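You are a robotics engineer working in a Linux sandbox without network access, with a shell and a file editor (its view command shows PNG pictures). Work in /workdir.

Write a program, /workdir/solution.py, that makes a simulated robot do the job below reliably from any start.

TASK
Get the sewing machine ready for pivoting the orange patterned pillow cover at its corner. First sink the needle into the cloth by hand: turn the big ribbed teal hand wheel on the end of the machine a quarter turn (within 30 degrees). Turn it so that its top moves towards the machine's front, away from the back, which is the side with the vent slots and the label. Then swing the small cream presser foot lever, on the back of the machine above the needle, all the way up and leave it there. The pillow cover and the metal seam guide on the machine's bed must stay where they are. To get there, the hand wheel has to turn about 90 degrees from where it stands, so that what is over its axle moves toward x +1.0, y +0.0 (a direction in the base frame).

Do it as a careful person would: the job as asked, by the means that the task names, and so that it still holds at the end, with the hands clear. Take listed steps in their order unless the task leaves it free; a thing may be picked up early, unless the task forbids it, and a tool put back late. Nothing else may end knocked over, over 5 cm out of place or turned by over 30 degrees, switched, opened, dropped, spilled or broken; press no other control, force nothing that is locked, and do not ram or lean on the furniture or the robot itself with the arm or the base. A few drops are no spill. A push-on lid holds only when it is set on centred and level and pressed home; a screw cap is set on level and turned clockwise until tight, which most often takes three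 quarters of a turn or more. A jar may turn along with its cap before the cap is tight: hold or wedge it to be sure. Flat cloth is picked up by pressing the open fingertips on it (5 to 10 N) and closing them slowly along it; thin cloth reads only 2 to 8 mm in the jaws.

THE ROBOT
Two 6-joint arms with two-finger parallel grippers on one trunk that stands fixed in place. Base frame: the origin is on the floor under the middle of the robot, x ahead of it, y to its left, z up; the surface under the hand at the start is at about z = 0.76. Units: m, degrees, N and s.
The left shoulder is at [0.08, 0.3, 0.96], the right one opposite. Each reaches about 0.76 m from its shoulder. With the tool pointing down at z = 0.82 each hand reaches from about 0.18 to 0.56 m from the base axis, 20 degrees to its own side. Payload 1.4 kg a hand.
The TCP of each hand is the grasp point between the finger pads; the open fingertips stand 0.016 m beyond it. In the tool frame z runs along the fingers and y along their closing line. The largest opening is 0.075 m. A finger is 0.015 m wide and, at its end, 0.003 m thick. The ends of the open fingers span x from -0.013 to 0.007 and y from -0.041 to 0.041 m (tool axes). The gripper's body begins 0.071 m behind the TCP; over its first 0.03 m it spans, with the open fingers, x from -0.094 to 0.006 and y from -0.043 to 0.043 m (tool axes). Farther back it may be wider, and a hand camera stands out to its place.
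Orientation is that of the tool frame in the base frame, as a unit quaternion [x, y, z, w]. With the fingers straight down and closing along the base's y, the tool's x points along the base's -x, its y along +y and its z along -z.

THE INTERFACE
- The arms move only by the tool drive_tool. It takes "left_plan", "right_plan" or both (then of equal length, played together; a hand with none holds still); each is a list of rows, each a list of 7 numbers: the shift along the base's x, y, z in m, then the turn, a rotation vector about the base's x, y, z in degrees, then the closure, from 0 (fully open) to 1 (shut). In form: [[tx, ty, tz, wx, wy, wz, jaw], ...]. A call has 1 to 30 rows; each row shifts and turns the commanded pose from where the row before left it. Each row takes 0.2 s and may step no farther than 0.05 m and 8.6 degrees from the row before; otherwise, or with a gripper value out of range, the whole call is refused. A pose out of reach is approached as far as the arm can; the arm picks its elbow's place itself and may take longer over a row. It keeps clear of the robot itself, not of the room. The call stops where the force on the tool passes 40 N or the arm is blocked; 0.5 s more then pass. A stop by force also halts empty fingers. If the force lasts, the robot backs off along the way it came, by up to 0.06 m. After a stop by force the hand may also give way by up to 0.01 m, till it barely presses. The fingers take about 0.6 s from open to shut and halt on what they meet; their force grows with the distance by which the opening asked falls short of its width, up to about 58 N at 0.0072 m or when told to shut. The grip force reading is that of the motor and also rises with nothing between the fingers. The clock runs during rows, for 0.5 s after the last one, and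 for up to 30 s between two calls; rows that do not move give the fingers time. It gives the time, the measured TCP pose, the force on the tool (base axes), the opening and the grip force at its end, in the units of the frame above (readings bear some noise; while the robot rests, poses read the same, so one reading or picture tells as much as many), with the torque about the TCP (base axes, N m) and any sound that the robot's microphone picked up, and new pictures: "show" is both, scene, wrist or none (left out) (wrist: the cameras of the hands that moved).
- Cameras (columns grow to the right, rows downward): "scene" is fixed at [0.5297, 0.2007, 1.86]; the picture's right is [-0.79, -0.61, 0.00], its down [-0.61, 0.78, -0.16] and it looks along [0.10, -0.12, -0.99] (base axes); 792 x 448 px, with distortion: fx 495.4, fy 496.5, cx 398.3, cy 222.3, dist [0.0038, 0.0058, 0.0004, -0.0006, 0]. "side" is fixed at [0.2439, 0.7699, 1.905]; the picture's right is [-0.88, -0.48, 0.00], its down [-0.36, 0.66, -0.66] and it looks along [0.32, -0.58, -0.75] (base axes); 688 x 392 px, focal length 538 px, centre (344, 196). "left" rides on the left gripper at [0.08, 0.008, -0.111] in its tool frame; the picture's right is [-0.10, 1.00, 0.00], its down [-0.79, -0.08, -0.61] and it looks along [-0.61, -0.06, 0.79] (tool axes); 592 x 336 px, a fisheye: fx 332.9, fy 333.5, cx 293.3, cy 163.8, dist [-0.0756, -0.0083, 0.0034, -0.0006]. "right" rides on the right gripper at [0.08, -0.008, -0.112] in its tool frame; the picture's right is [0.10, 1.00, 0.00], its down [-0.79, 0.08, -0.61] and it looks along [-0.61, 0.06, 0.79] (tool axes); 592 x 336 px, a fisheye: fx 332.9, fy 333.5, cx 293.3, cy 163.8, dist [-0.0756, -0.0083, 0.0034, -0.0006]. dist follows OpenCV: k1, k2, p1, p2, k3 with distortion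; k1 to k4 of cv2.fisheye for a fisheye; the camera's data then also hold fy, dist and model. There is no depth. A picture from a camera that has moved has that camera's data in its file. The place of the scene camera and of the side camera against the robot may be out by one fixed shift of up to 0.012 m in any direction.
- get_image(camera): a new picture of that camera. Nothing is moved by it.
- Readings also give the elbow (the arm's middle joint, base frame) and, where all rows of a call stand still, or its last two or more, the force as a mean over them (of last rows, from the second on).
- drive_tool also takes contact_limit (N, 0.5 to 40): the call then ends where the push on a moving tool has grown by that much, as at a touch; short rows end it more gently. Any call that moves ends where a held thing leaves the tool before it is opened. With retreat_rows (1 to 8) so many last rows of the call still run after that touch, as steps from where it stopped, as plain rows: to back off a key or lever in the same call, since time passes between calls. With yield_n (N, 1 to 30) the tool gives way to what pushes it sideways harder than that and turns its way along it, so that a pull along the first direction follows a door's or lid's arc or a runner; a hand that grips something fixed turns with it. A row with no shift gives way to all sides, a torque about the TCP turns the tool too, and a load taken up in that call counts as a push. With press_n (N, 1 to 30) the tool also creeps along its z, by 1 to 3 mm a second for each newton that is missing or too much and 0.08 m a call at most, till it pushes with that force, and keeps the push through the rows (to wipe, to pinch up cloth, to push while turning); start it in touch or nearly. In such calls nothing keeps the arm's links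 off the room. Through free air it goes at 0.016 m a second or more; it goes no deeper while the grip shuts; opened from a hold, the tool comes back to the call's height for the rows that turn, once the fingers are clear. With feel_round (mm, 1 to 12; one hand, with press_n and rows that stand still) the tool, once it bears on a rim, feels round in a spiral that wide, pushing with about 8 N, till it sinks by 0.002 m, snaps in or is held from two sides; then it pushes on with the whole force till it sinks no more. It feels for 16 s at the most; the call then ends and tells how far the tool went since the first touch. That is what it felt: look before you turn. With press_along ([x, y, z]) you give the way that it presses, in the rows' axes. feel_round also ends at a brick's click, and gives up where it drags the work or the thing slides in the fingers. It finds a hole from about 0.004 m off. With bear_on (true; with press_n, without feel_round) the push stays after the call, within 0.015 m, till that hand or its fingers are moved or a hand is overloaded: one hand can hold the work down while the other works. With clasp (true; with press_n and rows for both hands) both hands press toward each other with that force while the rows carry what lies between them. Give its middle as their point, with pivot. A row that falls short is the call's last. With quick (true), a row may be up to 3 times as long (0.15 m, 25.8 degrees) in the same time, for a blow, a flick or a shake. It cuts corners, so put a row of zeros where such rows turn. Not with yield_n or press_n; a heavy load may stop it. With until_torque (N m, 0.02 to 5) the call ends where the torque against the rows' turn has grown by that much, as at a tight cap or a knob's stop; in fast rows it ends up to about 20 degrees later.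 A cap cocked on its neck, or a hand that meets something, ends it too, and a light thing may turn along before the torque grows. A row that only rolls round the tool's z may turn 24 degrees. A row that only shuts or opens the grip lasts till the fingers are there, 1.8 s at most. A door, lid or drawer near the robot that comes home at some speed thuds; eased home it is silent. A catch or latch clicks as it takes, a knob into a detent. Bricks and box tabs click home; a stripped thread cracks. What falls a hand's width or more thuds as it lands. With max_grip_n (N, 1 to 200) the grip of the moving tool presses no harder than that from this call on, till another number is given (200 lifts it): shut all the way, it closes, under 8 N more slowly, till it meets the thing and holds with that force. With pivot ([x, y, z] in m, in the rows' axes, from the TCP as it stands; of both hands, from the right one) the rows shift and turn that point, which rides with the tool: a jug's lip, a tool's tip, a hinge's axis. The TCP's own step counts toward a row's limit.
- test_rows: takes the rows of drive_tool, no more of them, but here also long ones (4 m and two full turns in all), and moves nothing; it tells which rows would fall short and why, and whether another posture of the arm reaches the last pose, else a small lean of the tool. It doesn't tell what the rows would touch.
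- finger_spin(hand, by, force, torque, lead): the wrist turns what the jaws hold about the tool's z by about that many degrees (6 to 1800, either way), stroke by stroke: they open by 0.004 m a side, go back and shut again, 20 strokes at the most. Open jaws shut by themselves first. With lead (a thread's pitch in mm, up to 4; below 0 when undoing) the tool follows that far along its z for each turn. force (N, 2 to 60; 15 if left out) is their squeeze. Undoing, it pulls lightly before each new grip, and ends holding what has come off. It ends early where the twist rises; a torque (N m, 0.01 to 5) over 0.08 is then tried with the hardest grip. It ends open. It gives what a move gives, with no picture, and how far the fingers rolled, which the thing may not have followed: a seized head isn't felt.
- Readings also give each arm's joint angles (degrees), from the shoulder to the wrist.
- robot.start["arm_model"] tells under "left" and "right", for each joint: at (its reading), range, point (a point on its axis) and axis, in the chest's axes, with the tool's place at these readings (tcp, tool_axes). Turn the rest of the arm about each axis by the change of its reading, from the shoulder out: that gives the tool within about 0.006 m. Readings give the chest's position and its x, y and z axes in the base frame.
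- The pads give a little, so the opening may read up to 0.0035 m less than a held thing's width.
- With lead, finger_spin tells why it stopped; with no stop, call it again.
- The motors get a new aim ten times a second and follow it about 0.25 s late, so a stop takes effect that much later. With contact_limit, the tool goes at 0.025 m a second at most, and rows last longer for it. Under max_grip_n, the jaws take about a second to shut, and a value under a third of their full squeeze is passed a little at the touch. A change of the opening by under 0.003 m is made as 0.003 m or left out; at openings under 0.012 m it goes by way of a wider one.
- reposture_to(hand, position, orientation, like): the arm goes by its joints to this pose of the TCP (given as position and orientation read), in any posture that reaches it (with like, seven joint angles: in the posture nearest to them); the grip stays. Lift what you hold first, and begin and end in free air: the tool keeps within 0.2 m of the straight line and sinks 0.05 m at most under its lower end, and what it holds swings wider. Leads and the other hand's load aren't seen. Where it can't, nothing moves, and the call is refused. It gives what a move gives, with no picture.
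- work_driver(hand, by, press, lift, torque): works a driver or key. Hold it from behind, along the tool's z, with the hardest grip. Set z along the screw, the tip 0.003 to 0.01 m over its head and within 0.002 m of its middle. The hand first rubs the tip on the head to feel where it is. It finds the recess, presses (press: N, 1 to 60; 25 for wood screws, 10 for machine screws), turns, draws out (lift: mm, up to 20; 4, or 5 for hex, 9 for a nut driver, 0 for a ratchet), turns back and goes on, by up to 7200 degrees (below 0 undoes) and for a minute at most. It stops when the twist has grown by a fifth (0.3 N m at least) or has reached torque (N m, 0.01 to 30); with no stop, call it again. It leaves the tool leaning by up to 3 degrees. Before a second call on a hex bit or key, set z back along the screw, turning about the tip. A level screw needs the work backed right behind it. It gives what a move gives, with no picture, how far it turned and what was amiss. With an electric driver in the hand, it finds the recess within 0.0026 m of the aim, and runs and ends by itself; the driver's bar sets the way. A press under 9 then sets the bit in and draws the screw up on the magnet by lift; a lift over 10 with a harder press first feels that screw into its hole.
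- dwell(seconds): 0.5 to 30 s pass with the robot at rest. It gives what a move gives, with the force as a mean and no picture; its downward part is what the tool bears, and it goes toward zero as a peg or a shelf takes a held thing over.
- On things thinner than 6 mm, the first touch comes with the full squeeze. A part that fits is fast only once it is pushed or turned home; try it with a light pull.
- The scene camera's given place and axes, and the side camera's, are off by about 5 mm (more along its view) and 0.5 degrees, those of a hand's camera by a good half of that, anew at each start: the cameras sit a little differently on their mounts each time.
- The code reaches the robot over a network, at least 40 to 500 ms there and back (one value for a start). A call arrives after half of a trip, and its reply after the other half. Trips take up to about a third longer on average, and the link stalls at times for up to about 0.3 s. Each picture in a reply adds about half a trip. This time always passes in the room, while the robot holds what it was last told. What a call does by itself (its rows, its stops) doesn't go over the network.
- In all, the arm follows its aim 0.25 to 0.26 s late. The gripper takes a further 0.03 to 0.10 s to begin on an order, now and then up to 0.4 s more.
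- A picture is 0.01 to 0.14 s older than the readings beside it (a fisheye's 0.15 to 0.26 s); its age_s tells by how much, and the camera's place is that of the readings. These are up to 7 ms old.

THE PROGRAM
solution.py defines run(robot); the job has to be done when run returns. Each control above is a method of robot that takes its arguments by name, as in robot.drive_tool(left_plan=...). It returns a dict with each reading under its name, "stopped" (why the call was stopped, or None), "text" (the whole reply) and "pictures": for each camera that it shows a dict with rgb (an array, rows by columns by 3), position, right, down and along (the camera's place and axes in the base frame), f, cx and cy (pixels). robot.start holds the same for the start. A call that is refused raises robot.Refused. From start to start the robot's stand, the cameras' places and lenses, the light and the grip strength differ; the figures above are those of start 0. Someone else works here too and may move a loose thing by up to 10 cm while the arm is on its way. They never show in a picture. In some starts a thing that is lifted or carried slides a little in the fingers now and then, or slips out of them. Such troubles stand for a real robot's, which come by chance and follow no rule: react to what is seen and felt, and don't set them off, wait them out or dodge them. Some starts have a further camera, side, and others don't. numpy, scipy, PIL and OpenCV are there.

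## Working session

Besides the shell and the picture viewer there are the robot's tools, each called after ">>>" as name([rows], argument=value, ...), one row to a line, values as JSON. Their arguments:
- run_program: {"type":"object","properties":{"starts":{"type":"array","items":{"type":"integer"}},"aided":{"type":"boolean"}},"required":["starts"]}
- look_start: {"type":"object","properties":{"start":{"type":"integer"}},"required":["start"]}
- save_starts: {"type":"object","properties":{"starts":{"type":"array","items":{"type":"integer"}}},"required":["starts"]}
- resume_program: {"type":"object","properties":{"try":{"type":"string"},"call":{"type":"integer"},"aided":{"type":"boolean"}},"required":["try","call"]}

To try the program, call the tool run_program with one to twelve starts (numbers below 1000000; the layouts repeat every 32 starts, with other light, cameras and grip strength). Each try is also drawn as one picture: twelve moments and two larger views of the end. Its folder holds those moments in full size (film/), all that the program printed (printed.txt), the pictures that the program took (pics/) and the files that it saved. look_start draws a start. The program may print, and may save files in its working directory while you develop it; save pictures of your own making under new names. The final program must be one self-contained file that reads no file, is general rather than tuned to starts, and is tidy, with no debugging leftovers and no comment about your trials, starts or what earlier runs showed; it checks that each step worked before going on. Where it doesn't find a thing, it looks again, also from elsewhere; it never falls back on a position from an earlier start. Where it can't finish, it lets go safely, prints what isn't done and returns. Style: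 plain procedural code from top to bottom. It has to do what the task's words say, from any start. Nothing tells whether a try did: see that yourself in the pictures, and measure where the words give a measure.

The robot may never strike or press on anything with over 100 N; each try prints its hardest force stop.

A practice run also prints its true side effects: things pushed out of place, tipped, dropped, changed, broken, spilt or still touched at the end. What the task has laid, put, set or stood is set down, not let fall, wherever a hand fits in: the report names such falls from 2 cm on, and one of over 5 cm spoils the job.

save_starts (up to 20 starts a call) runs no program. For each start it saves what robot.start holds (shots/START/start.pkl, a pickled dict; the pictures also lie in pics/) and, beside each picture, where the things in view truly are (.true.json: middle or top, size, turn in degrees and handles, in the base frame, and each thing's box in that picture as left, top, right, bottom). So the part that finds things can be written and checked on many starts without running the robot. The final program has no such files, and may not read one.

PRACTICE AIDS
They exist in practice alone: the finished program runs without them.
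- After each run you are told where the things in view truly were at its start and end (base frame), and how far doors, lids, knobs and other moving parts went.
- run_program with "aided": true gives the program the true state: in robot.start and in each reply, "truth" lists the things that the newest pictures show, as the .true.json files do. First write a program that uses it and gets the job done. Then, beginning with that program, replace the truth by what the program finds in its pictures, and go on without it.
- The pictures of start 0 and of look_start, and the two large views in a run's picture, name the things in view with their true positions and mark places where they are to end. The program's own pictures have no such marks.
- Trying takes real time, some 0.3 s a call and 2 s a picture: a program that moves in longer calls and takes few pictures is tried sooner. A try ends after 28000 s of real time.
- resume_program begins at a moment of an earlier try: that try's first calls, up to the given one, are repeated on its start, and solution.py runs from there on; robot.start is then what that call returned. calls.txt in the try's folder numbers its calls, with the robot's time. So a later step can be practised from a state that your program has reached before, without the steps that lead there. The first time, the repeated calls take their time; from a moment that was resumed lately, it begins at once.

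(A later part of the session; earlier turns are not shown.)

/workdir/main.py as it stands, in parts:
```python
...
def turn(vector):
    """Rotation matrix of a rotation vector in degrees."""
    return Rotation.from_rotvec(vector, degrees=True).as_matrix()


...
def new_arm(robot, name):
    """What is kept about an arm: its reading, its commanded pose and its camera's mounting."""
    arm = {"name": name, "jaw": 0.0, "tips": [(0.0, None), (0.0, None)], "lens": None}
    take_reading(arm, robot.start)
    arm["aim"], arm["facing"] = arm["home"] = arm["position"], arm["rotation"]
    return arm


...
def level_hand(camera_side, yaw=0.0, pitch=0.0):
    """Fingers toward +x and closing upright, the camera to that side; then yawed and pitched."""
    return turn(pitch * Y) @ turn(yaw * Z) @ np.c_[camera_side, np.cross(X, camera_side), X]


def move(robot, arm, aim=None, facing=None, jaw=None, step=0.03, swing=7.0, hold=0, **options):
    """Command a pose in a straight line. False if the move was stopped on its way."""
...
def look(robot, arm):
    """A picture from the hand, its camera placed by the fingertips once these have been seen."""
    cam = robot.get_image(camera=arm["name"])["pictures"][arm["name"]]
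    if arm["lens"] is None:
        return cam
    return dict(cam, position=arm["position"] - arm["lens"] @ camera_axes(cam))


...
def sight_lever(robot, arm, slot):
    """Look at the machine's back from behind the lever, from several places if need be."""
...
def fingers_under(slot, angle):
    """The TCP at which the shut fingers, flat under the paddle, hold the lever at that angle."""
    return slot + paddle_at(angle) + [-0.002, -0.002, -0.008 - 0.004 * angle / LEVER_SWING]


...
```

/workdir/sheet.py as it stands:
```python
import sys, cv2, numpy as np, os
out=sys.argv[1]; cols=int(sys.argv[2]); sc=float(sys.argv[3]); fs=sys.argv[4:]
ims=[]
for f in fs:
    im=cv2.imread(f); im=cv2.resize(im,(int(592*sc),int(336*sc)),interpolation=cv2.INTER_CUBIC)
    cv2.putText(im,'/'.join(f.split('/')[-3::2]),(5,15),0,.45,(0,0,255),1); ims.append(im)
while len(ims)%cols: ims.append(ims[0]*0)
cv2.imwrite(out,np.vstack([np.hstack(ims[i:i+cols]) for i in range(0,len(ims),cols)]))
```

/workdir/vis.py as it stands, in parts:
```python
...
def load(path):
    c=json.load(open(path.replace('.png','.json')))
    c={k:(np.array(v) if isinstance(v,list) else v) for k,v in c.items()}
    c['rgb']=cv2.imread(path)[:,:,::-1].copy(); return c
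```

```bash
cd /workdir && cat runs/005_start0/printed.txt | cut -c1-220; ls runs/005_start0/pics
```

```text
   > note_fingertips ([(np.float64(0.5941113823491513), array([199.6423, 122.5   ])), (np.float64(0.2376182722694266), array([366.1122, 107.    ]))], array([-0.005 , -0.0082,  0.1403]))
1 l t 1.7 d [  20. -100.   90.] [0. 0. 0.] j 0.0 p [414.3 199.7 980. ] F [-9.9, 3.4, -4.8] Ty -0.07 w 0.0749 0.1  wheel=0.0 lever=-0.0 
2 image left wheel=0.0 lever=-0.0
   > note_fingertips ([(np.float64(0.5941113823491513), array([199.6423, 122.5   ])), (np.float64(0.5397801167718567), array([365.9385, 107.    ]))], array([-0.0051, -0.0082,  0.1404]))
   > find_machine [0.741 0.204 1.006]
3 l t 7.0 d [204.9 126.3  37.8] [ 57. -95. -89.] j 0.0 p [ 619.   321.5 1016.1] F [-4.9, -0.7, 2.1] Ty 0.09 w 0.0749 0.1  wheel=0.0 lever=-0.0 
4 l t 8.6 d [120. -30. -10.] [  4. -17. -15.] j 0.0 p [ 740.9  297.7 1011. ] F [-9.7, -1.7, 3.6] Ty -0.04 w 0.0749 0.1  wheel=0.0 lever=-0.0 
5 image left wheel=0.0 lever=-0.0
   > find_wheel (array([749.5, 224.4, 993.9]), 7.0)
6 l t 10.0 d [  8.6 -43.3 -17.1] [0. 0. 0.] j 0.0 p [748.7 250.8 993.5] F [-3.6, 0.5, 2.3] Ty 0.07 w 0.0749 0.0  wheel=0.0 lever=-0.0 
7 l t 10.9 d [0.8 3.6 0.4] [0. 0. 0.] j 0.0 p [749.4 252.6 994.5] F [-6.1, -0.4, 2.3] Ty -0.04 w 0.0749 0.2  wheel=0.0 lever=-0.0 
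8 l t 11.8 d [ 0.1  1.8 -0.6] [0. 0. 0.] j 0.0 p [749.7 253.6 995. ] F [-5.8, -0.4, 1.9] Ty -0.03 w 0.0749 0.0  wheel=0.0 lever=-0.0 
9 l t 12.6 d [-0.2  0.8 -1.1] [0. 0. 0.] j 0.0 p [749.9 253.7 993.5] F [-6.5, -0.7, 3.1] Ty -0.04 w 0.0749 0.0  wheel=0.0 lever=-0.0 
10 image left wheel=0.0 lever=-0.0
   > find_wheel (array([753.1, 226.5, 994.3]), 6.0)
11 l t 13.8 d [3.2 2.8 0.8] [0. 0. 0.] j 0.0 p [753.3 256.  995.2] F [1.6, -0.2, -0.2] Ty -0.02 w 0.0749 0.1  wheel=0.0 lever=-0.0 
12 l t 14.7 d [-0.2  0.5 -0.9] [0. 0. 0.] j 0.0 p [753.4 256.  994.9] F [-3.6, -0.8, 1.5] Ty -0.04 w 0.0749 0.0  wheel=0.0 lever=-0.0 
13 image left wheel=0.0 lever=-0.0
   > find_wheel (array([753.4, 226.2, 994.8]), 6.0)
14 l t 16.8 d [  0.  -29.8   0. ] [0. 0. 0.] j 0.0 p [755.5 241.7 989.8] F [-2.4, 2.0, 0.8] Ty -0.02 w 0.0749 0.0  wheel=0.1 lever=-0.0 
15 l t 17.9 d [ 0.  19.5  0. ] [0. 0. 0.] j 0.0 p [753.7 246.5 989. ] F [-2.1, -1.3, 0.3] Ty 0.02 w 0.0749 0.1  wheel=0.1 lever=-0.0 
16 l t 18.8 d [-0.3  9.7  5.8] [0. 0. 0.] j 0.0 p [753.8 256.4 988.4] F [-3.8, -1.2, 0.6] Ty -0.07 w 0.0749 0.0  wheel=0.1 lever=-0.0 
17 l t 19.7 d [-0.4 -0.2  6.4] [0. 0. 0.] j 0.0 p [753.4 256.6 989.4] F [5.7, 0.8, -3.1] Ty -0.05 w 0.0749 0.1  wheel=0.1 lever=-0.0 
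18 l t 20.5 d [ 0.  -0.4  5.4] [0. 0. 0.] j 0.0 p [754.  256.3 996.5] F [9.3, 0.9, -3.4] Ty -0.05 w 0.0749 0.0  wheel=0.1 lever=-0.0 
19 l t 21.4 d [-0.6 -0.1 -1.7] [0. 0. 0.] j 0.0 p [753.8 256.5 995.1] F [6.4, 0.9, -1.9] Ty -0.07 w 0.0749 0.0  wheel=0.1 lever=-0.0 
20 image left wheel=0.1 lever=-0.0
   > find_wheel (array([752.9, 226. , 995.3]), 6.0)
21 l t 23.6 d [  0.  -30.5   0. ] [0. 0. 0.] j 0.0 p [752.6 228.7 994.2] F [4.5, 0.6, -1.7] Ty -0.02 w 0.0749 0.0  wheel=0.2 lever=-0.0 
22 l t 25.1 d [0. 0. 0.] [0. 0. 0.] j 1.0 p [752.7 228.8 994.9] F [5.6, 1.4, -0.3] Ty -0.01 w 0.0695 33.3  wheel=0.1 lever=-0.0 
23 l t 28.6 d [ 0.4  0.7 -8.5] [-0. 50. -0.] j 1.0 p [746.  228.3 999.3] F [-9.1, 0.4, 0.6] Ty -0.1 w 0.0695 34.0  wheel=50.0 lever=-0.0 
24 l t 29.4 d [-6.7 -0.5  4.4] [-1.  1. -2.] j 1.0 p [745.2 228.5 999.8] F [-2.7, -0.3, 0.0] Ty -0.11 w 0.0695 33.3  wheel=50.0 lever=-0.0 
25 l t 30.7 d [0. 0. 0.] [0. 0. 0.] j 0.0 p [745.5 229.1 999.6] F [-3.7, -0.6, 0.1] Ty 0.04 w 0.0749 0.1  wheel=50.0 lever=-0.0 
26 l t 32.2 d [ 0.  31.9  0. ] [0. 0. 0.] j 0.0 p [ 746.   259.6 1004.1] F [-5.6, -0.9, -1.5] Ty -0.01 w 0.0749 0.0  wheel=50.0 lever=-0.0 
27 l t 34.4 d [ 6.9 -3.6 -8.8] [  0. -51.   2.] j 0.0 p [752.7 259.1 994.9] F [-7.9, -1.7, 3.2] Ty 0.03 w 0.0749 0.0  wheel=50.0 lever=-0.0 
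28 l t 35.3 d [ 0.2 -3.1  0.4] [0. 0. 0.] j 0.0 p [752.4 255.5 995. ] F [-3.1, 0.1, 1.2] Ty 0.03 w 0.0749 0.1  wheel=50.0 lever=-0.0 
29 image left wheel=50.0 lever=-0.0
   > find_wheel (array([752.4, 222.5, 994.9]), 55.0)
30 l t 37.5 d [  0. -33.   0.] [0. 0. 0.] j 0.0 p [752.3 222.6 991.6] F [2.4, 0.9, -1.2] Ty 0.0 w 0.0749 0.1  wheel=50.0 lever=-0.0 
31 l t 39.0 d [0. 0. 0.] [0. 0. 0.] j 1.0 p [751.5 222.8 993.3] F [3.0, 0.0, -0.2] Ty -0.09 w 0.0698 35.8  wheel=49.9 lever=-0.0 
32 l t 42.1 d [-1.7  2.4  2.3] [ 0. 41.  0.] j 1.0 p [745.1 222.6 997.9] F [-7.9, 2.4, 0.4] Ty -0.18 w 0.0698 36.4  wheel=91.0 lever=-0.0 
33 l t 43.0 d [-6.4 -0.2  4.6] [-1. -0. -3.] j 1.0 p [744.5 223.6 998.4] F [2.4, 0.4, 1.3] Ty 0.16 w 0.0698 35.9  wheel=90.9 lever=-0.0 
34 l t 44.2 d [0. 0. 0.] [0. 0. 0.] j 0.0 p [744.5 223.4 998.5] F [0.7, -0.7, 0.6] Ty 0.01 w 0.0749 0.0  wheel=90.9 lever=-0.0 
35 l t 45.7 d [ 0.  34.1  0. ] [0. 0. 0.] j 0.0 p [ 743.9  254.5 1001. ] F [-7.9, -1.9, -0.2] Ty -0.04 w 0.0749 0.0  wheel=90.9 lever=-0.0 
36 l t 47.6 d [ 8.5 -2.  -6.1] [  0. -41.   3.] j 0.0 p [753.  257.1 995.7] F [-0.7, 0.3, -0.8] Ty 0.02 w 0.0749 0.0  wheel=91.0 lever=-0.0 
37 l t 48.5 d [-0.6 -4.6 -0.8] [0. 0. 0.] j 0.0 p [753.  252.2 995.5] F [-2.5, 0.9, 1.4] Ty 0.08 w 0.0749 0.0  wheel=91.0 lever=-0.0 
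38 image left wheel=91.0 lever=-0.0
   > find_wheel (array([752.6, 222.5, 994.9]), 94.0)
39 l t 49.9 d [-0.5 52.5  4. ] [0. 0. 0.] j 0.0 p [753.8 304.  997.8] F [-11.6, -2.9, 3.5] Ty 0.0 w 0.0749 0.1  wheel=91.0 lever=-0.0 
40 l t 52.1 d [-211.6   21.5   21.1] [-3. 22. 15.] j 0.0 p [ 543.7  322.9 1015. ] F [5.0, 0.5, -2.5] Ty -0.06 w 0.0749 0.0  wheel=91.0 lever=-0.0 
The hand wheel is turned by 88 degrees.
   > note_fingertips ([(np.float64(0.5093403853907471), array([207.7617, 116.    ])), (np.float64(0.5305858916788887), array([383.103, 131.   ]))], array([ 0.0009, -0.0032,  0.1332]))
41 r t 53.8 d [ 20. 100.  90.] [0. 0. 0.] j 0.0 p [ 413.  -199.3  976.7] F [-9.1, -3.4, -4.5] Ty -0.03 w 0.0749 0.0  wheel=91.0 lever=-0.0 
42 image right wheel=91.0 lever=-0.0
   > note_fingertips ([(np.float64(0.5876607492802568), array([207.7641, 116.    ])), (np.float64(0.5522408585204213), array([383.1062, 131.    ]))], array([ 0.001 , -0.0032,  0.1332]))
43 r t 58.4 d [114.4  52.4  -5.4] [-69. -70.  69.] j 1.0 p [ 530.9 -144.6  974. ] F [-0.2, 1.0, 3.0] Ty 0.08 w 0.0 44.5  wheel=91.0 lever=-0.0 
44 r t 59.6 d [ 69.1  13.6 -44. ] [0. 0. 0.] j 1.0 p [ 596.6 -132.3  929.5] F [-5.4, -2.1, 4.3] Ty -0.04 w 0.0 44.5  wheel=91.0 lever=-0.0 
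45 image right wheel=91.0 lever=-0.0
   > find_lever (array([ 735. , -105.9,  959.4]), (True,), array([ 2.4, -3.3,  0.1]))
slot [ 0.735  -0.1059  0.9594] True
46 r t 61.2 d [ 28.4  11.4 -20.1] [0. 0. 0.] j 1.0 p [ 624.9 -119.8  911.2] F [-5.2, -1.8, 2.6] Ty -0.03 w 0.0 44.3  wheel=91.0 lever=-0.0 
47 image right wheel=91.0 lever=-0.0
   > find_lever (array([ 736.5, -105.4,  959.4]), (True,), array([ 2.2, -2.8,  0.3]))
slot [ 0.7365 -0.1054  0.9594] True
48 r t 62.8 d [36.6 12.4 -1.8] [0. 0. 0.] j 1.0 p [ 663.2 -109.6  910.6] F [-6.1, -2.6, 2.8] Ty -0.08 w 0.0 45.1  wheel=91.0 lever=-0.0 
49 r t 63.7 d [-1.7  2.2 -1.2] [0. 0. 0.] j 1.0 p [ 662.3 -108.2  908.5] F [-2.9, -2.0, 2.3] Ty -0.01 w 0.0 44.4  wheel=91.0 lever=-0.0 
50 image right wheel=91.0 lever=-0.0
   > find_lever (array([ 728.5, -108. ,  962.2]), (True,), array([ 2.4, -5.5, -0.7]))
slot (array([ 0.7285, -0.108 ,  0.9622]), True)
51 r t 65.2 d [34.2  0.8  0.9] [0. 0. 0.] j 1.0 p [ 695.8 -106.5  909.7] F [-8.9, -4.0, 4.5] Ty -0.08 w 0.0 44.3  wheel=91.0 lever=-0.0 
52 image right wheel=91.0 lever=-0.0
53 r t 66.4 d [ 0.5 -0.6  5. ] [0. 0. 0.] j 1.0 p [ 696.1 -106.3  908.4] F [-2.7, -1.0, 0.0] Ty -0.05 w 0.0 44.3  wheel=91.0 lever=-0.0 
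rel [-40.3824  -0.8914 -51.0236] top [-44.8798  -2.       9.031 ]
54 r t 67.2 d [ 0.3 -0.8  5. ] [0. 0. 0.] j 1.0 p [ 696.3 -107.   906.1] F [-0.2, 0.1, -0.9] Ty -0.07 w 0.0 44.6  wheel=91.0 lever=-0.0 
rel [-40.1824  -1.5914 -53.3236] top [-44.8798  -2.       9.031 ]
55 r t 68.1 d [ 0.1 -0.3  5. ] [0. 0. 0.] j 1.0 p [ 696.9 -107.4  908. ] F [1.5, 2.3, -2.3] Ty -0.05 w 0.0 45.3  wheel=91.0 lever=-0.0 
rel [-39.5824  -1.9914 -51.4236] top [-44.8798  -2.       9.031 ]
56 r t 69.0 d [-0.3 -0.   5. ] [0. 0. 0.] j 1.0 p [ 697.2 -107.1  917. ] F [3.8, 1.6, -3.1] Ty -0.08 w 0.0 44.5  wheel=91.0 lever=-0.0 
rel [-39.2824  -1.6914 -42.4236] top [-44.8798  -2.       9.031 ]
57 r t 69.9 d [-0.9 -0.2  5. ] [0. 0. 0.] j 1.0 p [ 697.  -107.3  921.9] F [4.8, 2.4, -3.4] Ty -0.06 w 0.0 44.3  wheel=91.0 lever=-0.0 
rel [-39.4824  -1.8914 -37.5236] top [-44.8798  -2.       9.031 ]
58 r t 70.8 d [-3.4 -0.1  5. ] [0. 0. 0.] j 1.0 p [ 693.6 -108.2  922.7] F [5.6, 2.9, -4.5] Ty -0.08 w 0.0 44.3  wheel=91.0 lever=0.6 
rel [-42.8824  -2.7914 -36.7236] top [-44.8798  -2.       9.031 ]
59 r t 71.7 d [-1.4  0.6  5. ] [0. 0. 0.] j 1.0 p [ 692.2 -107.4  923.6] F [4.3, 3.1, -4.4] Ty -0.05 w 0.0 44.2  wheel=91.0 lever=1.6 
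rel [-44.2824  -1.9914 -35.8236] top [-44.8798  -2.       9.031 ]
60 r t 72.6 d [-0.8 -0.   5. ] [0. 0. 0.] j 1.0 p [ 690.7 -107.5  925.4] F [5.2, 2.6, -3.6] Ty 0.0 w 0.0 44.3  wheel=91.0 lever=3.9 
rel [-45.7824  -2.0914 -34.0236] top [-44.8798  -2.       9.031 ]
61 r t 73.5 d [-0.4  0.1  5. ] [0. 0. 0.] j 1.0 p [ 690.2 -107.7  925.9] F [2.7, 1.3, -3.3] Ty -0.04 w 0.0 44.2  wheel=91.0 lever=4.6 
rel [-46.2824  -2.2914 -33.5236] top [-44.8798  -2.       9.031 ]
62 r t 74.5 d [-0.2  0.2  5. ] [0. 0. 0.] j 1.0 p [ 690.2 -108.   926.2] F [4.2, 2.1, -3.8] Ty -0.02 w 0.0 43.8  wheel=91.0 lever=4.7 
rel [-46.2824  -2.5914 -33.2236] top [-44.8798  -2.       9.031 ]
63 r t 75.3 d [-0.3  0.4  5. ] [0. 0. 0.] j 1.0 p [ 689.4 -107.9  927. ] F [3.9, 1.5, -5.8] Ty -0.06 w 0.0 44.3  wheel=91.0 lever=5.6 
rel [-47.0824  -2.4914 -32.4236] top [-44.8798  -2.       9.031 ]
64 r t 76.2 d [-0.   0.3  5. ] [0. 0. 0.] j 1.0 p [ 688.8 -108.4  928.3] F [3.0, 1.6, -4.7] Ty -0.04 w 0.0 44.7  wheel=91.0 lever=7.1 
rel [-47.6824  -2.9914 -31.1236] top [-44.8798  -2.       9.031 ]
65 r t 77.1 d [-0.   0.7  5. ] [0. 0. 0.] j 1.0 p [ 688.1 -108.5  929.4] F [2.4, 0.7, -4.5] Ty -0.1 w 0.0 44.2  wheel=91.0 lever=8.4 
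rel [-48.3824  -3.0914 -30.0236] top [-44.8798  -2.       9.031 ]
66 r t 78.1 d [0.2 0.8 5. ] [0. 0. 0.] j 1.0 p [ 687.9 -108.6  929.6] F [1.7, 2.0, -5.2] Ty -0.15 w 0.0 44.3  wheel=91.0 lever=8.6 
rel [-48.5824  -3.1914 -29.8236] top [-44.8798  -2.       9.031 ]
67 r t 79.0 d [0.2 0.8 5. ] [0. 0. 0.] j 1.0 p [ 687.2 -108.8  930.5] F [3.0, 2.8, -7.5] Ty -0.11 w 0.0 45.0  wheel=91.0 lever=9.6 
rel [-49.2824  -3.3914 -28.9236] top [-44.8798  -2.       9.031 ]
68 r t 80.0 d [0.5 1.  5. ] [0. 0. 0.] j 1.0 p [ 686.9 -109.2  931.6] F [-2.7, -0.9, -6.3] Ty -0.2 w 0.0 44.4  wheel=91.0 lever=11.0 
rel [-49.5824  -3.7914 -27.8236] top [-44.8798  -2.       9.031 ]
69 r t 81.0 d [0.5 1.3 5. ] [0. 0. 0.] j 1.0 p [ 685.6 -108.2  932.9] F [-1.2, -0.1, -6.3] Ty -0.14 w 0.0 44.8  wheel=91.0 lever=12.4 
rel [-50.8824  -2.7914 -26.5236] top [-44.8798  -2.       9.031 ]
70 r t 81.9 d [1.1 0.6 5. ] [0. 0. 0.] j 1.0 p [ 685.7 -108.7  933. ] F [-5.7, -2.6, -6.2] Ty -0.18 w 0.0 44.4  wheel=91.0 lever=12.6 
rel [-50.7824  -3.2914 -26.4236] top [-44.8798  -2.       9.031 ]
71 r t 82.8 d [1.  0.9 5. ] [0. 0. 0.] j 1.0 p [ 685.4 -108.2  933.3] F [-5.2, -1.1, -7.0] Ty -0.21 w 0.0 44.6  wheel=91.0 lever=12.8 
rel [-51.0824  -2.7914 -26.1236] top [-44.8798  -2.       9.031 ]
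72 r t 83.8 d [1.2 0.6 5. ] [0. 0. 0.] j 1.0 p [ 685.5 -108.9  933.3] F [-6.5, -2.5, -7.6] Ty -0.23 w 0.0 44.2  wheel=91.0 lever=12.9 
rel [-50.9824  -3.4914 -26.1236] top [-44.8798  -2.       9.031 ]
73 r t 85.2 d [ -8.8  -9.3 -85.5] [0. 0. 0.] j 1.0 p [ 686.5 -108.8  928. ] F [0.2, -0.2, 3.0] Ty 0.07 w 0.0 44.4  wheel=91.0 lever=8.1 
74 r t 86.2 d [-50.   0.   0.] [0. 0. 0.] j 1.0 p [ 637.5 -111.5  910.6] F [5.5, 1.4, -3.2] Ty 0.12 w 0.0 44.2  wheel=91.0 lever=8.1 
75 r t 87.1 d [-11.   -8.9  -1.2] [0. 0. 0.] j 1.0 p [ 625.8 -118.3  907.6] F [4.0, 1.3, -3.0] Ty 0.12 w 0.0 44.9  wheel=91.0 lever=8.1 
76 image right wheel=91.0 lever=8.1
   > find_lever (array([ 732.4, -105.6,  962.7]), (False,), array([ 2.4, -4.3, -0.5]))
slot [ 0.7324 -0.1056  0.9627] False
77 r t 89.0 d [-92.1 -17.8  35.6] [0. 0. 0.] j 1.0 p [ 534.7 -135.6  946.1] F [4.4, 2.0, -3.5] Ty 0.08 w 0.0 45.1  wheel=91.0 lever=8.1 



                                                                                                                                                                                                                            
000_left.json
000_left.png
000_right.json
000_right.png
000_scene.json
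000_scene.png
000_side.json
000_side.png
002_left.json
002_left.png
006_left.json
006_left.png
012_left.json
012_left.png
015_left.json
015_left.png
023_left.json
023_left.png
035_left.json
035_left.png
046_left.json
046_left.png
051_right.json
051_right.png
055_right.json
055_right.png
057_right.json
057_right.png
060_right.json
060_right.png
063_right.json
063_right.png
066_right.json
066_right.png
069_right.json
069_right.png
073_right.json
073_right.png
076_right.json
076_right.png
078_right.json
078_right.png
079_right.json
079_right.png
080_right.json
080_right.png
081_right.json
081_right.png
082_right.json
082_right.png
083_right.json
083_right.png
085_right.json
085_right.png
086_right.json
086_right.png
091_right.json
091_right.png
```

View /workdir/runs/005_start0/film.png

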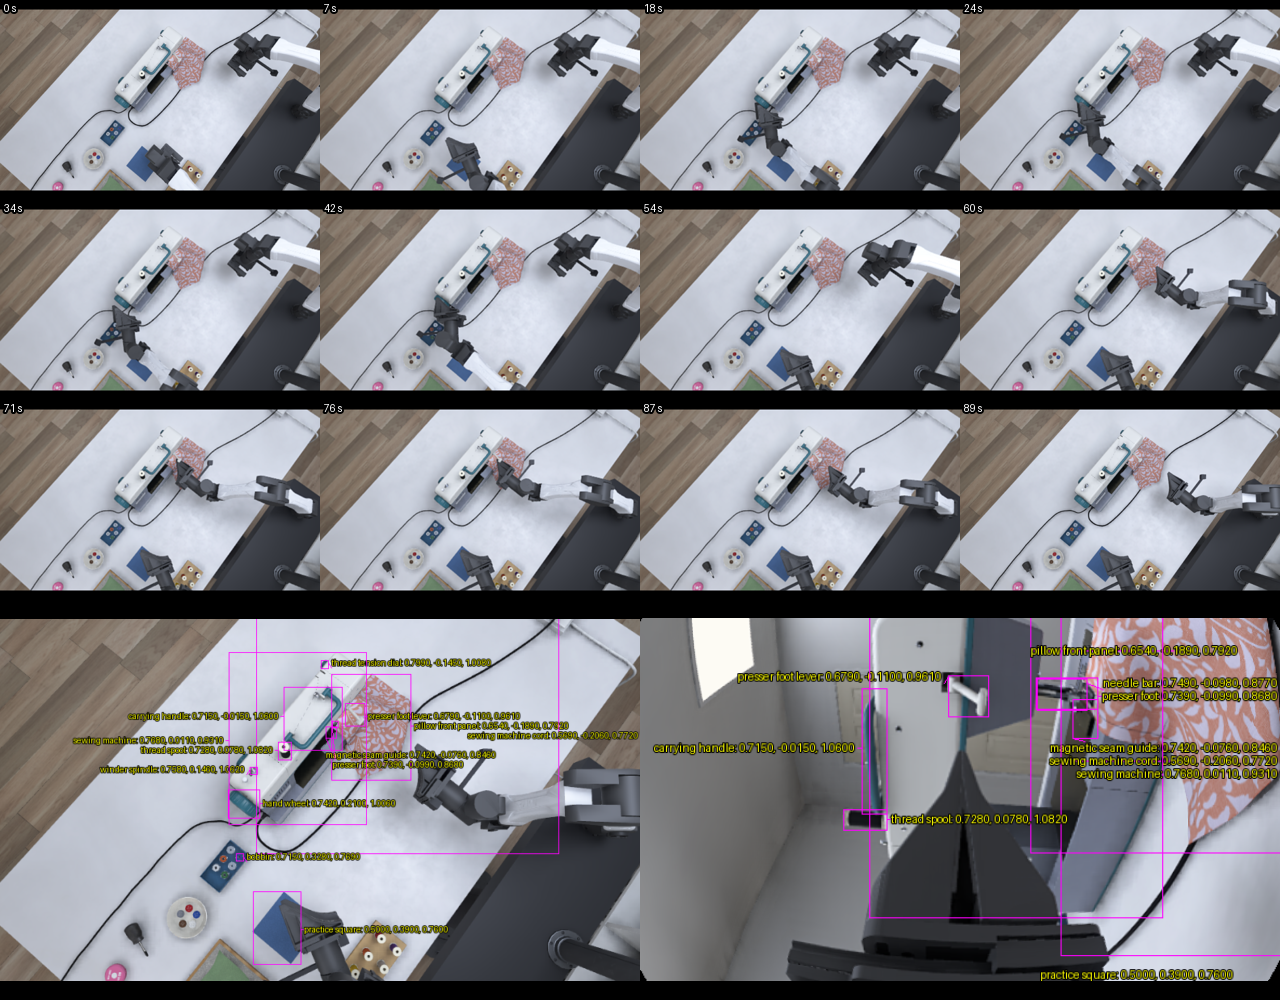

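```bash
cd /workdir && cat > s1.py <<'E'
import pickle,sys,numpy as np
from scipy.spatial.transform import Rotation as R
np.set_printoptions(precision=1,suppress=True,linewidth=200)
L=pickle.load(open(sys.argv[1],'rb')); n=0
lo,hi=int(sys.argv[2]),int(sys.argv[3])
for kind,k,r in L:
    if kind in('drive','image'): n+=1
    if kind=='drive' and lo<=n<=hi:
        h='left' if 'left_plan' in k else 'right'
        M=R.from_quat(r[h+'_orientation']).as_matrix()
        print(n,np.array(r[h+'_position'])*1000,'pitch',np.degrees(-np.arcsin(M[2,2])).round(1),'yaw',np.degrees(np.arctan2(M[1,2],M[0,2])).round(1),'xz',np.degrees(np.arcsin(M[2,0])).round(1),np.array(r[h+'_joint angles']),r[h+'_ft_force'],r[h+'_ft_torque'])
E
python s1.py runs/005_start0/log.pkl 10 77; cd runs/005_start0/pics; python ../../../sheet.py /workdir/pics/a.png 3 0.9 060_right.png 063_right.png 069_right.png 073_right.png 076_right.png 080_right.png 083_right.png 086_right.png 091_right.png
```

```text
11 [753.3 256.  995.2] pitch -16.1 yaw -47.3 xz 16.1 [ -4.3  73.8   0.   60.4 -69.   41.1 -87.6] [1.6, -0.2, -0.2] [0.01, -0.02, 0.05]
12 [753.4 256.  994.9] pitch -16.1 yaw -47.3 xz 16.1 [ -4.3  73.8   0.   60.5 -69.   41.1 -87.6] [-3.6, -0.8, 1.5] [0.01, -0.04, 0.02]
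14 [755.5 241.7 989.8] pitch -16.0 yaw -45.9 xz 15.4 [ -2.5  73.7   0.   61.5 -68.6  44.1 -88.7] [-2.4, 2.0, 0.8] [-0.04, -0.02, -0.11]
15 [753.7 246.5 989. ] pitch -15.6 yaw -47.0 xz 15.6 [ -3.3  73.7   0.   61.3 -68.6  42.1 -88.2] [-2.1, -1.3, 0.3] [0.0, 0.02, 0.08]
16 [753.8 256.4 988.4] pitch -15.3 yaw -46.9 xz 15.3 [ -4.4  73.7   0.   61.3 -68.5  41.2 -87.7] [-3.8, -1.2, 0.6] [0.03, -0.07, 0.08]
17 [753.4 256.6 989.4] pitch -15.3 yaw -46.9 xz 15.2 [ -4.4  73.5   0.   61.4 -68.5  41.2 -87.7] [5.7, 0.8, -3.1] [0.02, -0.05, 0.04]
18 [754.  256.3 996.5] pitch -15.4 yaw -47.0 xz 15.5 [ -4.3  72.7   0.   61.5 -67.9  41.2 -87.7] [9.3, 0.9, -3.4] [0.03, -0.05, 0.05]
19 [753.8 256.5 995.1] pitch -15.3 yaw -46.9 xz 15.2 [ -4.4  72.7   0.   61.6 -67.9  41.2 -87.7] [6.4, 0.9, -1.9] [0.02, -0.07, 0.08]
21 [752.6 228.7 994.2] pitch -15.1 yaw -47.2 xz 15.1 [ -1.6  71.9   0.   63.2 -67.5  43.4 -89. ] [4.5, 0.6, -1.7] [-0.04, -0.02, -0.05]
22 [752.7 228.8 994.9] pitch -15.0 yaw -47.2 xz 15.2 [ -1.6  71.7   0.   63.2 -67.2  43.4 -89.2] [5.6, 1.4, -0.3] [-0.19, -0.01, -0.02]
23 [746.  228.3 999.3] pitch 18.8 yaw -51.0 xz -20.8 [ -2.1  57.2   0.   46.2  15.9  40.9 -91.1] [-9.1, 0.4, 0.6] [-0.15, -0.1, -0.18]
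24 [745.2 228.5 999.8] pitch 18.5 yaw -51.2 xz -20.9 [ -2.2  57.1   0.   46.4  15.9  40.5 -91.1] [-2.7, -0.3, 0.0] [0.04, -0.11, 0.11]
25 [745.5 229.1 999.6] pitch 18.5 yaw -51.2 xz -20.9 [ -2.3  57.2   0.   46.3  16.   40.5 -91.1] [-3.7, -0.6, 0.1] [0.01, 0.04, 0.02]
26 [ 746.   259.6 1004.1] pitch 18.4 yaw -50.8 xz -20.7 [ -5.3  58.3   0.   42.9  19.7  38.1 -93.5] [-5.6, -0.9, -1.5] [0.01, -0.01, 0.05]
27 [752.7 259.1 994.9] pitch -15.3 yaw -47.4 xz 15.7 [ -4.8  72.9   0.   61.5 -68.3  40.4 -87.6] [-7.9, -1.7, 3.2] [-0.02, 0.03, 0.0]
28 [752.4 255.5 995. ] pitch -15.3 yaw -47.6 xz 15.7 [ -4.4  72.9   0.   61.5 -68.3  40.5 -87.6] [-3.1, 0.1, 1.2] [0.03, 0.03, -0.03]
30 [752.3 222.6 991.6] pitch -15.6 yaw -47.7 xz 15.5 [ -1.1  72.8   0.   62.6 -68.2  43.7 -89.2] [2.4, 0.9, -1.2] [-0.03, 0.0, -0.06]
31 [751.5 222.8 993.3] pitch -16.0 yaw -47.5 xz 16.1 [ -1.   72.8   0.   62.6 -68.8  44.  -89.4] [3.0, 0.0, -0.2] [0.01, -0.09, -0.19]
32 [745.1 222.6 997.9] pitch 12.0 yaw -49.4 xz -14.0 [ -1.7  53.3   0.   62.1  -6.6  40.4 -90.1] [-7.9, 2.4, 0.4] [-0.15, -0.18, -0.15]
33 [744.5 223.6 998.4] pitch 11.9 yaw -49.7 xz -14.1 [ -1.9  53.2   0.   62.2  -6.7  39.9 -90.2] [2.4, 0.4, 1.3] [0.06, 0.16, 0.02]
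34 [744.5 223.4 998.5] pitch 11.9 yaw -49.7 xz -14.1 [ -1.9  53.2   0.   62.2  -6.7  39.9 -90.2] [0.7, -0.7, 0.6] [0.0, 0.01, 0.0]
35 [ 743.9  254.5 1001. ] pitch 11.7 yaw -49.6 xz -13.9 [ -5.1  53.4   0.   61.   -4.7  37.  -91.8] [-7.9, -1.9, -0.2] [-0.02, -0.04, 0.07]
36 [753.  257.1 995.7] pitch -15.1 yaw -47.4 xz 15.6 [ -4.6  72.7   0.   61.6 -67.9  40.5 -87.7] [-0.7, 0.3, -0.8] [-0.04, 0.02, -0.06]
37 [753.  252.2 995.5] pitch -15.2 yaw -47.5 xz 15.5 [ -4.1  72.7   0.   61.6 -67.9  40.9 -87.8] [-2.5, 0.9, 1.4] [0.01, 0.08, -0.04]
39 [753.8 304.  997.8] pitch -15.2 yaw -46.9 xz 15.5 [ -9.2  74.6   0.   57.6 -68.2  36.6 -84.7] [-11.6, -2.9, 3.5] [-0.03, 0.0, 0.07]
40 [ 543.7  322.9 1015. ] pitch -0.6 yaw -30.6 xz 0.3 [-12.3  17.1   0.  139.  -66.9  47.1 -89.8] [5.0, 0.5, -2.5] [0.01, -0.06, -0.04]
41 [ 413.  -199.3  976.7] pitch 89.2 yaw 116.7 xz 0.3 [14.  32.1  0.  64.1 83.9 89.3 13.7] [-9.1, -3.4, -4.5] [0.03, -0.03, 0.07]
43 [ 530.9 -144.6  974. ] pitch -0.0 yaw 0.1 xz -0.3 [ 33.1  30.6   0.  130.7 -71.3 123.  -89.6] [-0.2, 1.0, 3.0] [0.0, 0.08, -0.05]
44 [ 596.6 -132.3  929.5] pitch -0.3 yaw -0.0 xz -0.3 [ 29.7  47.3   0.  113.1 -70.8 119.7 -89.9] [-5.4, -2.1, 4.3] [0.03, -0.04, -0.03]
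46 [ 624.9 -119.8  911.2] pitch -0.5 yaw 0.1 xz -0.3 [ 29.3  54.5   0.  103.3 -68.4 119.2 -89.9] [-5.2, -1.8, 2.6] [0.07, -0.03, -0.05]
48 [ 663.2 -109.6  910.6] pitch -0.6 yaw 0.2 xz -0.4 [ 28.2  60.1   0.   90.4 -61.2 118.1 -89.9] [-6.1, -2.6, 2.8] [0.07, -0.08, -0.04]
49 [ 662.3 -108.2  908.5] pitch -0.5 yaw 0.2 xz -0.4 [ 28.4  60.2   0.   90.5 -61.2 118.2 -89.9] [-2.9, -2.0, 2.3] [0.07, -0.01, 0.03]
51 [ 695.8 -106.5  909.7] pitch -0.6 yaw 0.1 xz -0.5 [ 26.8  65.2   0.   78.9 -54.8 116.8 -89.9] [-8.9, -4.0, 4.5] [0.07, -0.08, -0.08]
53 [ 696.1 -106.3  908.4] pitch -0.2 yaw -0.0 xz -0.2 [ 26.8  65.3   0.   78.7 -54.2 116.8 -89.9] [-2.7, -1.0, 0.0] [0.03, -0.05, -0.09]
54 [ 696.3 -107.   906.1] pitch 0.5 yaw 0.1 xz 0.1 [ 26.7  65.2   0.   78.7 -53.6 116.7 -89.9] [-0.2, 0.1, -0.9] [0.03, -0.07, -0.07]
55 [ 696.9 -107.4  908. ] pitch 0.6 yaw 0.1 xz 0.2 [ 26.7  64.8   0.   78.7 -53.  116.6 -89.9] [1.5, 2.3, -2.3] [0.07, -0.05, -0.06]
56 [ 697.2 -107.1  917. ] pitch -0.0 yaw 0.0 xz 0.0 [ 26.7  63.9   0.   78.9 -52.7 116.6 -89.9] [3.8, 1.6, -3.1] [0.04, -0.08, 0.0]
57 [ 697.  -107.3  921.9] pitch -0.0 yaw 0.1 xz -0.1 [ 26.7  63.1   0.   79.2 -52.4 116.6 -89.9] [4.8, 2.4, -3.4] [0.06, -0.06, -0.01]
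58 [ 693.6 -108.2  922.7] pitch 0.5 yaw 0.1 xz 0.1 [ 26.8  62.2   0.   80.7 -52.4 116.6 -89.9] [5.6, 2.9, -4.5] [0.05, -0.08, 0.01]
59 [ 692.2 -107.4  923.6] pitch 1.2 yaw 0.2 xz 0.5 [ 26.9  61.3   0.   81.3 -51.2 116.7 -89.9] [4.3, 3.1, -4.4] [0.02, -0.05, 0.01]
60 [ 690.7 -107.5  925.4] pitch 1.8 yaw 0.3 xz 0.8 [ 26.9  60.5   0.   81.9 -50.5 116.6 -89.9] [5.2, 2.6, -3.6] [0.01, 0.0, 0.02]
61 [ 690.2 -107.7  925.9] pitch 2.4 yaw 0.3 xz 1.1 [ 26.9  60.1   0.   82.1 -49.7 116.6 -89.9] [2.7, 1.3, -3.3] [-0.01, -0.04, 0.01]
62 [ 690.2 -108.   926.2] pitch 3.0 yaw 0.1 xz 1.4 [ 26.9  59.6   0.   82.2 -48.4 116.7 -89.9] [4.2, 2.1, -3.8] [0.0, -0.02, 0.05]
63 [ 689.4 -107.9  927. ] pitch 3.6 yaw -0.1 xz 1.8 [ 27.   59.2   0.   82.2 -47.3 117.1 -89.9] [3.9, 1.5, -5.8] [-0.01, -0.06, 0.1]
64 [ 688.8 -108.4  928.3] pitch 4.2 yaw -0.3 xz 2.1 [ 27.   58.6   0.   82.4 -46.3 117.2 -89.9] [3.0, 1.6, -4.7] [-0.02, -0.04, 0.09]
65 [ 688.1 -108.5  929.4] pitch 4.8 yaw -0.3 xz 2.4 [ 27.1  58.1   0.   82.5 -45.2 117.4 -89.9] [2.4, 0.7, -4.5] [-0.04, -0.1, 0.06]
66 [ 687.9 -108.6  929.6] pitch 5.4 yaw -0.5 xz 2.5 [ 27.1  57.7   0.   82.5 -44.1 117.5 -89.7] [1.7, 2.0, -5.2] [-0.03, -0.15, 0.04]
67 [ 687.2 -108.8  930.5] pitch 6.0 yaw -0.7 xz 2.7 [ 27.2  57.2   0.   82.5 -42.9 117.7 -89.5] [3.0, 2.8, -7.5] [-0.01, -0.11, 0.04]
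68 [ 686.9 -109.2  931.6] pitch 6.5 yaw -0.9 xz 2.9 [ 27.2  56.9   0.   82.5 -42.  118.  -89.5] [-2.7, -0.9, -6.3] [0.01, -0.2, 0.05]
69 [ 685.6 -108.2  932.9] pitch 7.0 yaw -1.1 xz 3.1 [ 27.4  56.4   0.   82.5 -40.9 118.2 -89.4] [-1.2, -0.1, -6.3] [0.01, -0.14, 0.02]
70 [ 685.7 -108.7  933. ] pitch 7.7 yaw -1.2 xz 3.4 [ 27.3  56.1   0.   82.3 -39.7 118.3 -89.4] [-5.7, -2.6, -6.2] [0.06, -0.18, 0.07]
71 [ 685.4 -108.2  933.3] pitch 8.3 yaw -1.6 xz 3.8 [ 27.5  55.9   0.   81.9 -38.4 118.8 -89.3] [-5.2, -1.1, -7.0] [0.06, -0.21, 0.02]
72 [ 685.5 -108.9  933.3] pitch 9.0 yaw -2.1 xz 4.2 [ 27.5  55.7   0.   81.5 -36.8 119.1 -89.1] [-6.5, -2.5, -7.6] [0.04, -0.23, 0.01]
73 [ 686.5 -108.8  928. ] pitch -0.6 yaw -0.2 xz -0.8 [ 27.1  60.8   0.   83.2 -54.6 117.3 -89.5] [0.2, -0.2, 3.0] [0.03, 0.07, -0.08]
74 [ 637.5 -111.5  910.6] pitch 0.6 yaw 0.2 xz -0.1 [ 29.4  55.7   0.   98.8 -63.9 119.1 -89.6] [5.5, 1.4, -3.2] [0.02, 0.12, 0.05]
75 [ 625.8 -118.3  907.6] pitch 0.9 yaw 0.3 xz 0.1 [ 29.4  54.2   0.  103.1 -66.3 119.  -89.6] [4.0, 1.3, -3.0] [0.05, 0.12, 0.02]
77 [ 534.7 -135.6  946.1] pitch 0.5 yaw 0.3 xz -0.1 [ 34.   37.    0.  128.7 -75.  123.7 -89.6] [4.4, 2.0, -3.5] [-0.01, 0.08, 0.12]
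```

View /workdir/pics/a.png

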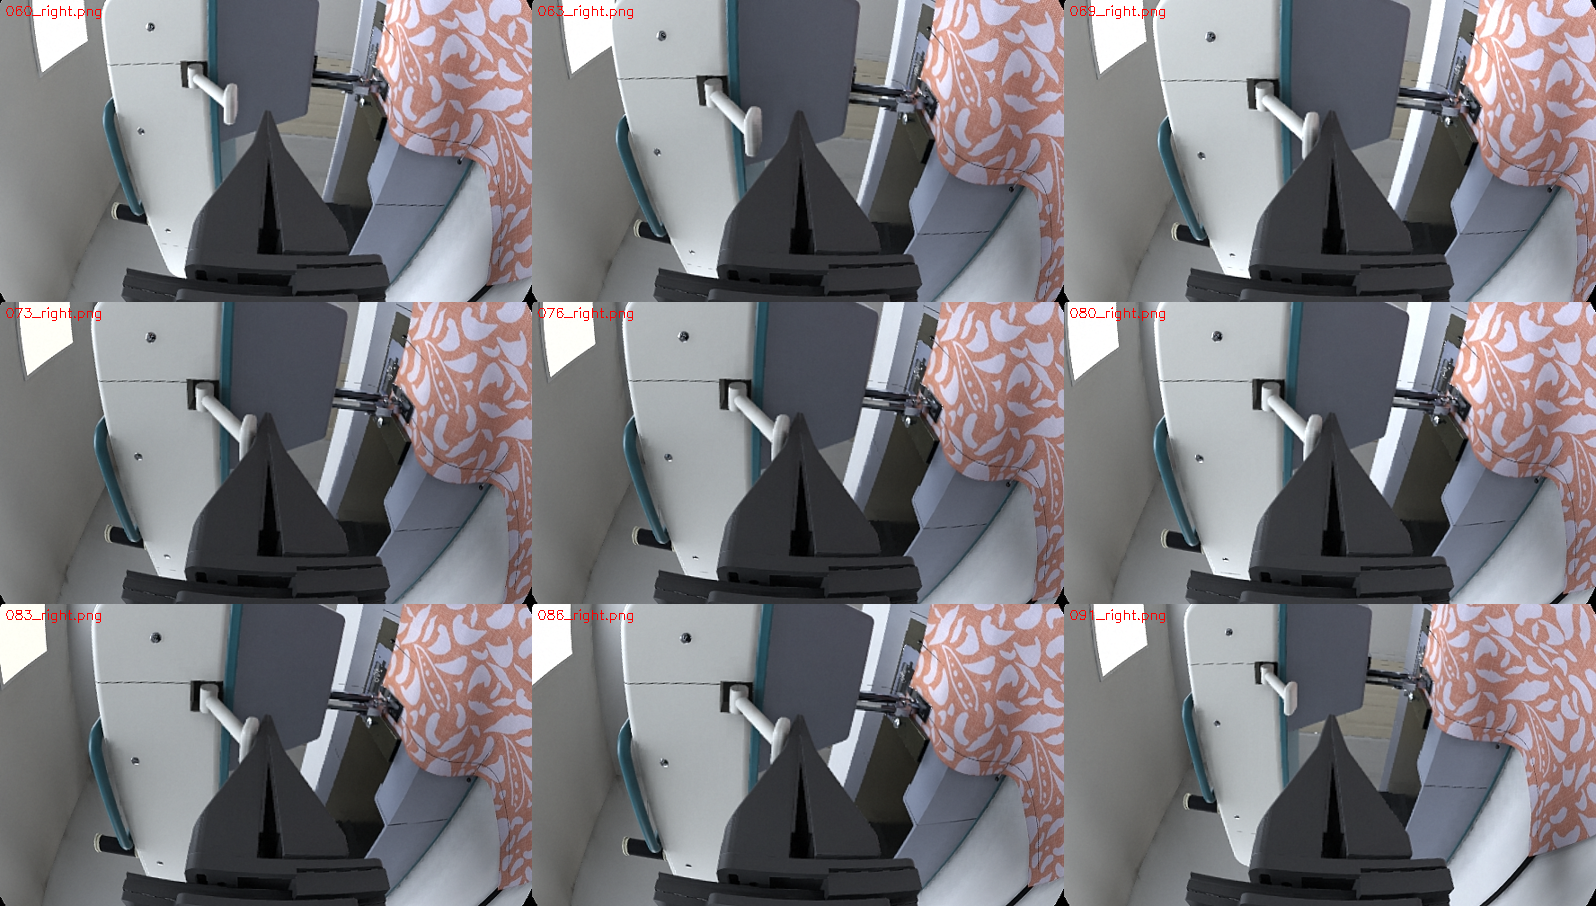

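```bash
cd /workdir && sed -n 50,62p runs/005_start0/calls.txt | cut -c1-200; cat > expA.txt <<'E'

def run(robot):
    arm = new_arm(robot, "right"); arm["jaw"] = 1.0
    slot = np.array([0.7365, -0.1054, 0.9594])
    level = level_hand(-Y)
    arm["facing"] = level; arm["aim"] = arm["position"] + 0.007 * Z
    angles = np.arange(0, 71.0)
    path = np.array([fingers_under(slot, a) for a in angles])
    for k in range(30):
        angle = np.interp(arm["position"][2] + 0.003, path[:, 2], angles)
        goal = fingers_under(slot, angle) - 0.003 * X
        aim = arm["aim"] + (goal - arm["position"]) * [0.7, 0.7, 0] + 0.01 * Z
        err = Rotation.from_matrix(level @ arm["rotation"].T).as_rotvec(degrees=True)
        if not move(robot, arm, aim, turn(0.8 * err) @ arm["facing"], step=0.005, show="wrist" if k % 2 else "none"):
            break
        print("   rel", ((arm["position"] - slot) * 1000).round(1), "lead", ((arm["aim"] - arm["position"]) * 1000).round(1), "err", err.round(1))
        if arm["force"][2] < -24 or arm["position"][2] > path[-1, 2] + 0.02:
            break
    move(robot, arm, arm["position"] - 0.015 * Z, level, step=0.01)
    move(robot, arm, arm["aim"] - 0.05 * X)
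    look(robot, arm)
    cam, slot, lowered = sight_lever(robot, arm, slot)
E
cat main.py expA.txt wrap.txt > solution.py
```

```text
50 63.8 s get_image
51 65.2 s drive_tool
52 65.4 s get_image
53 66.4 s drive_tool
54 67.2 s drive_tool
55 68.1 s drive_tool
56 69.0 s drive_tool
57 69.9 s drive_tool
58 70.8 s drive_tool
59 71.7 s drive_tool
60 72.6 s drive_tool
61 73.5 s drive_tool
62 74.5 s drive_tool
```

>>> resume_program(try="005_start0", call=57, aided=true)

```text
start 0: the program ran to its end; ended at 114 s after 36 calls; force stops 0; side effects: none; picture: runs/006_start0/film.png
truly, at the start (base frame, m): hand wheel middle [0.742, 0.21, 1.006], turned to 0.0 degrees (shut 0.0, open 360.0); presser foot lever middle [0.681, -0.11, 0.957], turned to -0.0 degrees (shut 0.0, open 70.0); pillow front panel middle [0.655, -0.189, 0.792], its own corners [[0.755, -0.313, 0.761], [0.767, -0.088, 0.843], [0.59, -0.042, 0.767], [0.656, -0.204, 0.766]], 71% lying open; magnetic seam guide middle [0.742, -0.076, 0.846], turned 90.0 degrees; thread spool middle [0.304, 0.308, 0.802], turned 90.0 degrees; thread spool middle [0.304, 0.256, 0.802], turned 90.0 degrees; thread spool middle [0.304, 0.36, 0.802], turned 90.0 degrees; thread spool middle [0.256, 0.308, 0.802], turned 90.0 degrees; thread spool middle [0.256, 0.256, 0.802], turned 90.0 degrees; thread spool middle [0.304, 0.412, 0.802], turned 90.0 degrees; thread spool middle [0.256, 0.36, 0.802], turned 90.0 degrees; thread rack middle [0.28, 0.36, 0.788], turned 90.0 degrees; practice square middle [0.5, 0.39, 0.76], its own corners [[0.565, 0.325, 0.76], [0.565, 0.455, 0.76], [0.435, 0.455, 0.76], [0.435, 0.325, 0.76]], 100% lying open; thread spool middle [0.256, 0.412, 0.802], turned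 90.0 degrees; thread spool middle [0.304, 0.464, 0.802], turned 90.0 degrees; sewing machine cord middle [0.569, -0.206, 0.772]
truly, at the end (base frame, m): hand wheel middle [0.742, 0.21, 1.006], turned to 91.0 degrees (shut 0.0, open 360.0); presser foot lever middle [0.678, -0.11, 0.995], turned to 68.9 degrees (shut 0.0, open 70.0); pillow front panel middle [0.653, -0.189, 0.792], its own corners [[0.755, -0.313, 0.761], [0.767, -0.088, 0.844], [0.587, -0.042, 0.768], [0.656, -0.204, 0.766]], 71% lying open; magnetic seam guide middle [0.742, -0.076, 0.846], turned 90.0 degrees; presser foot middle [0.739, -0.099, 0.875], slid to 0.0059 (shut -0.002, open 0.006); needle bar middle [0.749, -0.098, 0.877], slid to -0.018 (shut -0.018, open 0.013); pillow back panel middle [0.655, -0.189, 0.791], its own corners [[0.756, -0.313, 0.76], [0.768, -0.088, 0.841], [0.587, -0.042, 0.767], [0.659, -0.204, 0.767]], 71% lying open; sewing pin middle [0.672, -0.1, 0.786], turned -99.0 degrees; sewing machine cord middle [0.569, -0.206, 0.772]; bobbin lid middle [0.776, -0.1, 0.839], turned to 0.1 degrees (shut 0.0, open 100.0); carrying handle middle [0.715, -0.015, 1.06], turned to -0.0 degrees (shut 0.0, open 90.0); thread tension dial middle [0.799, -0.145, 1.008], turned to -0.0 degrees (shut -80.0, open 80.0); sewing machine middle [0.768, 0.011, 0.931], turned 90.0 degrees; practice square middle [0.5, 0.39, 0.76], its own corners [[0.565, 0.325, 0.76], [0.565, 0.455, 0.76], [0.435, 0.455, 0.76], [0.435, 0.325, 0.76]], 100% lying open; thread spool middle [0.728, 0.078, 1.082], turned 90.0 degrees; winder spindle middle [0.758, 0.146, 1.062], turned to -0.0 degrees (shut 0.0, open 360.0)
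truly, parts that move: hand wheel turns from 0 (shut) to 360 (open) degrees: 0 at the start, 0 to 91 on the way, 91 at the end; presser foot lever turns from 0 (shut) to 70 (open) degrees: -0 at the start, -0 to 70 on the way, 68.9 at the end; winder spindle turns from 0 (shut) to 360 (open) degrees: -0 at the start, -0 to -0 on the way, -0 at the end; power switch turns from -12 (shut) to 12 (open) degrees: 12 at the start, 12 to 12 on the way, 12 at the end; stitch pattern dial turns from -60 (shut) to 60 (open) degrees: -60 at the start, -60 to -60 on the way, -60 at the end; carrying handle turns from 0 (shut) to 90 (open) degrees: -0 at the start, -0 to -0 on the way, -0 at the end; presser foot slides from -2 (shut) to 6 (open) mm: -0.9 at the start, -0.9 to 6 on the way, 5.9 at the end; needle bar slides from -18 (shut) to 13 (open) mm: -18 at the start, -18 to -18 on the way, -18 at the end
```

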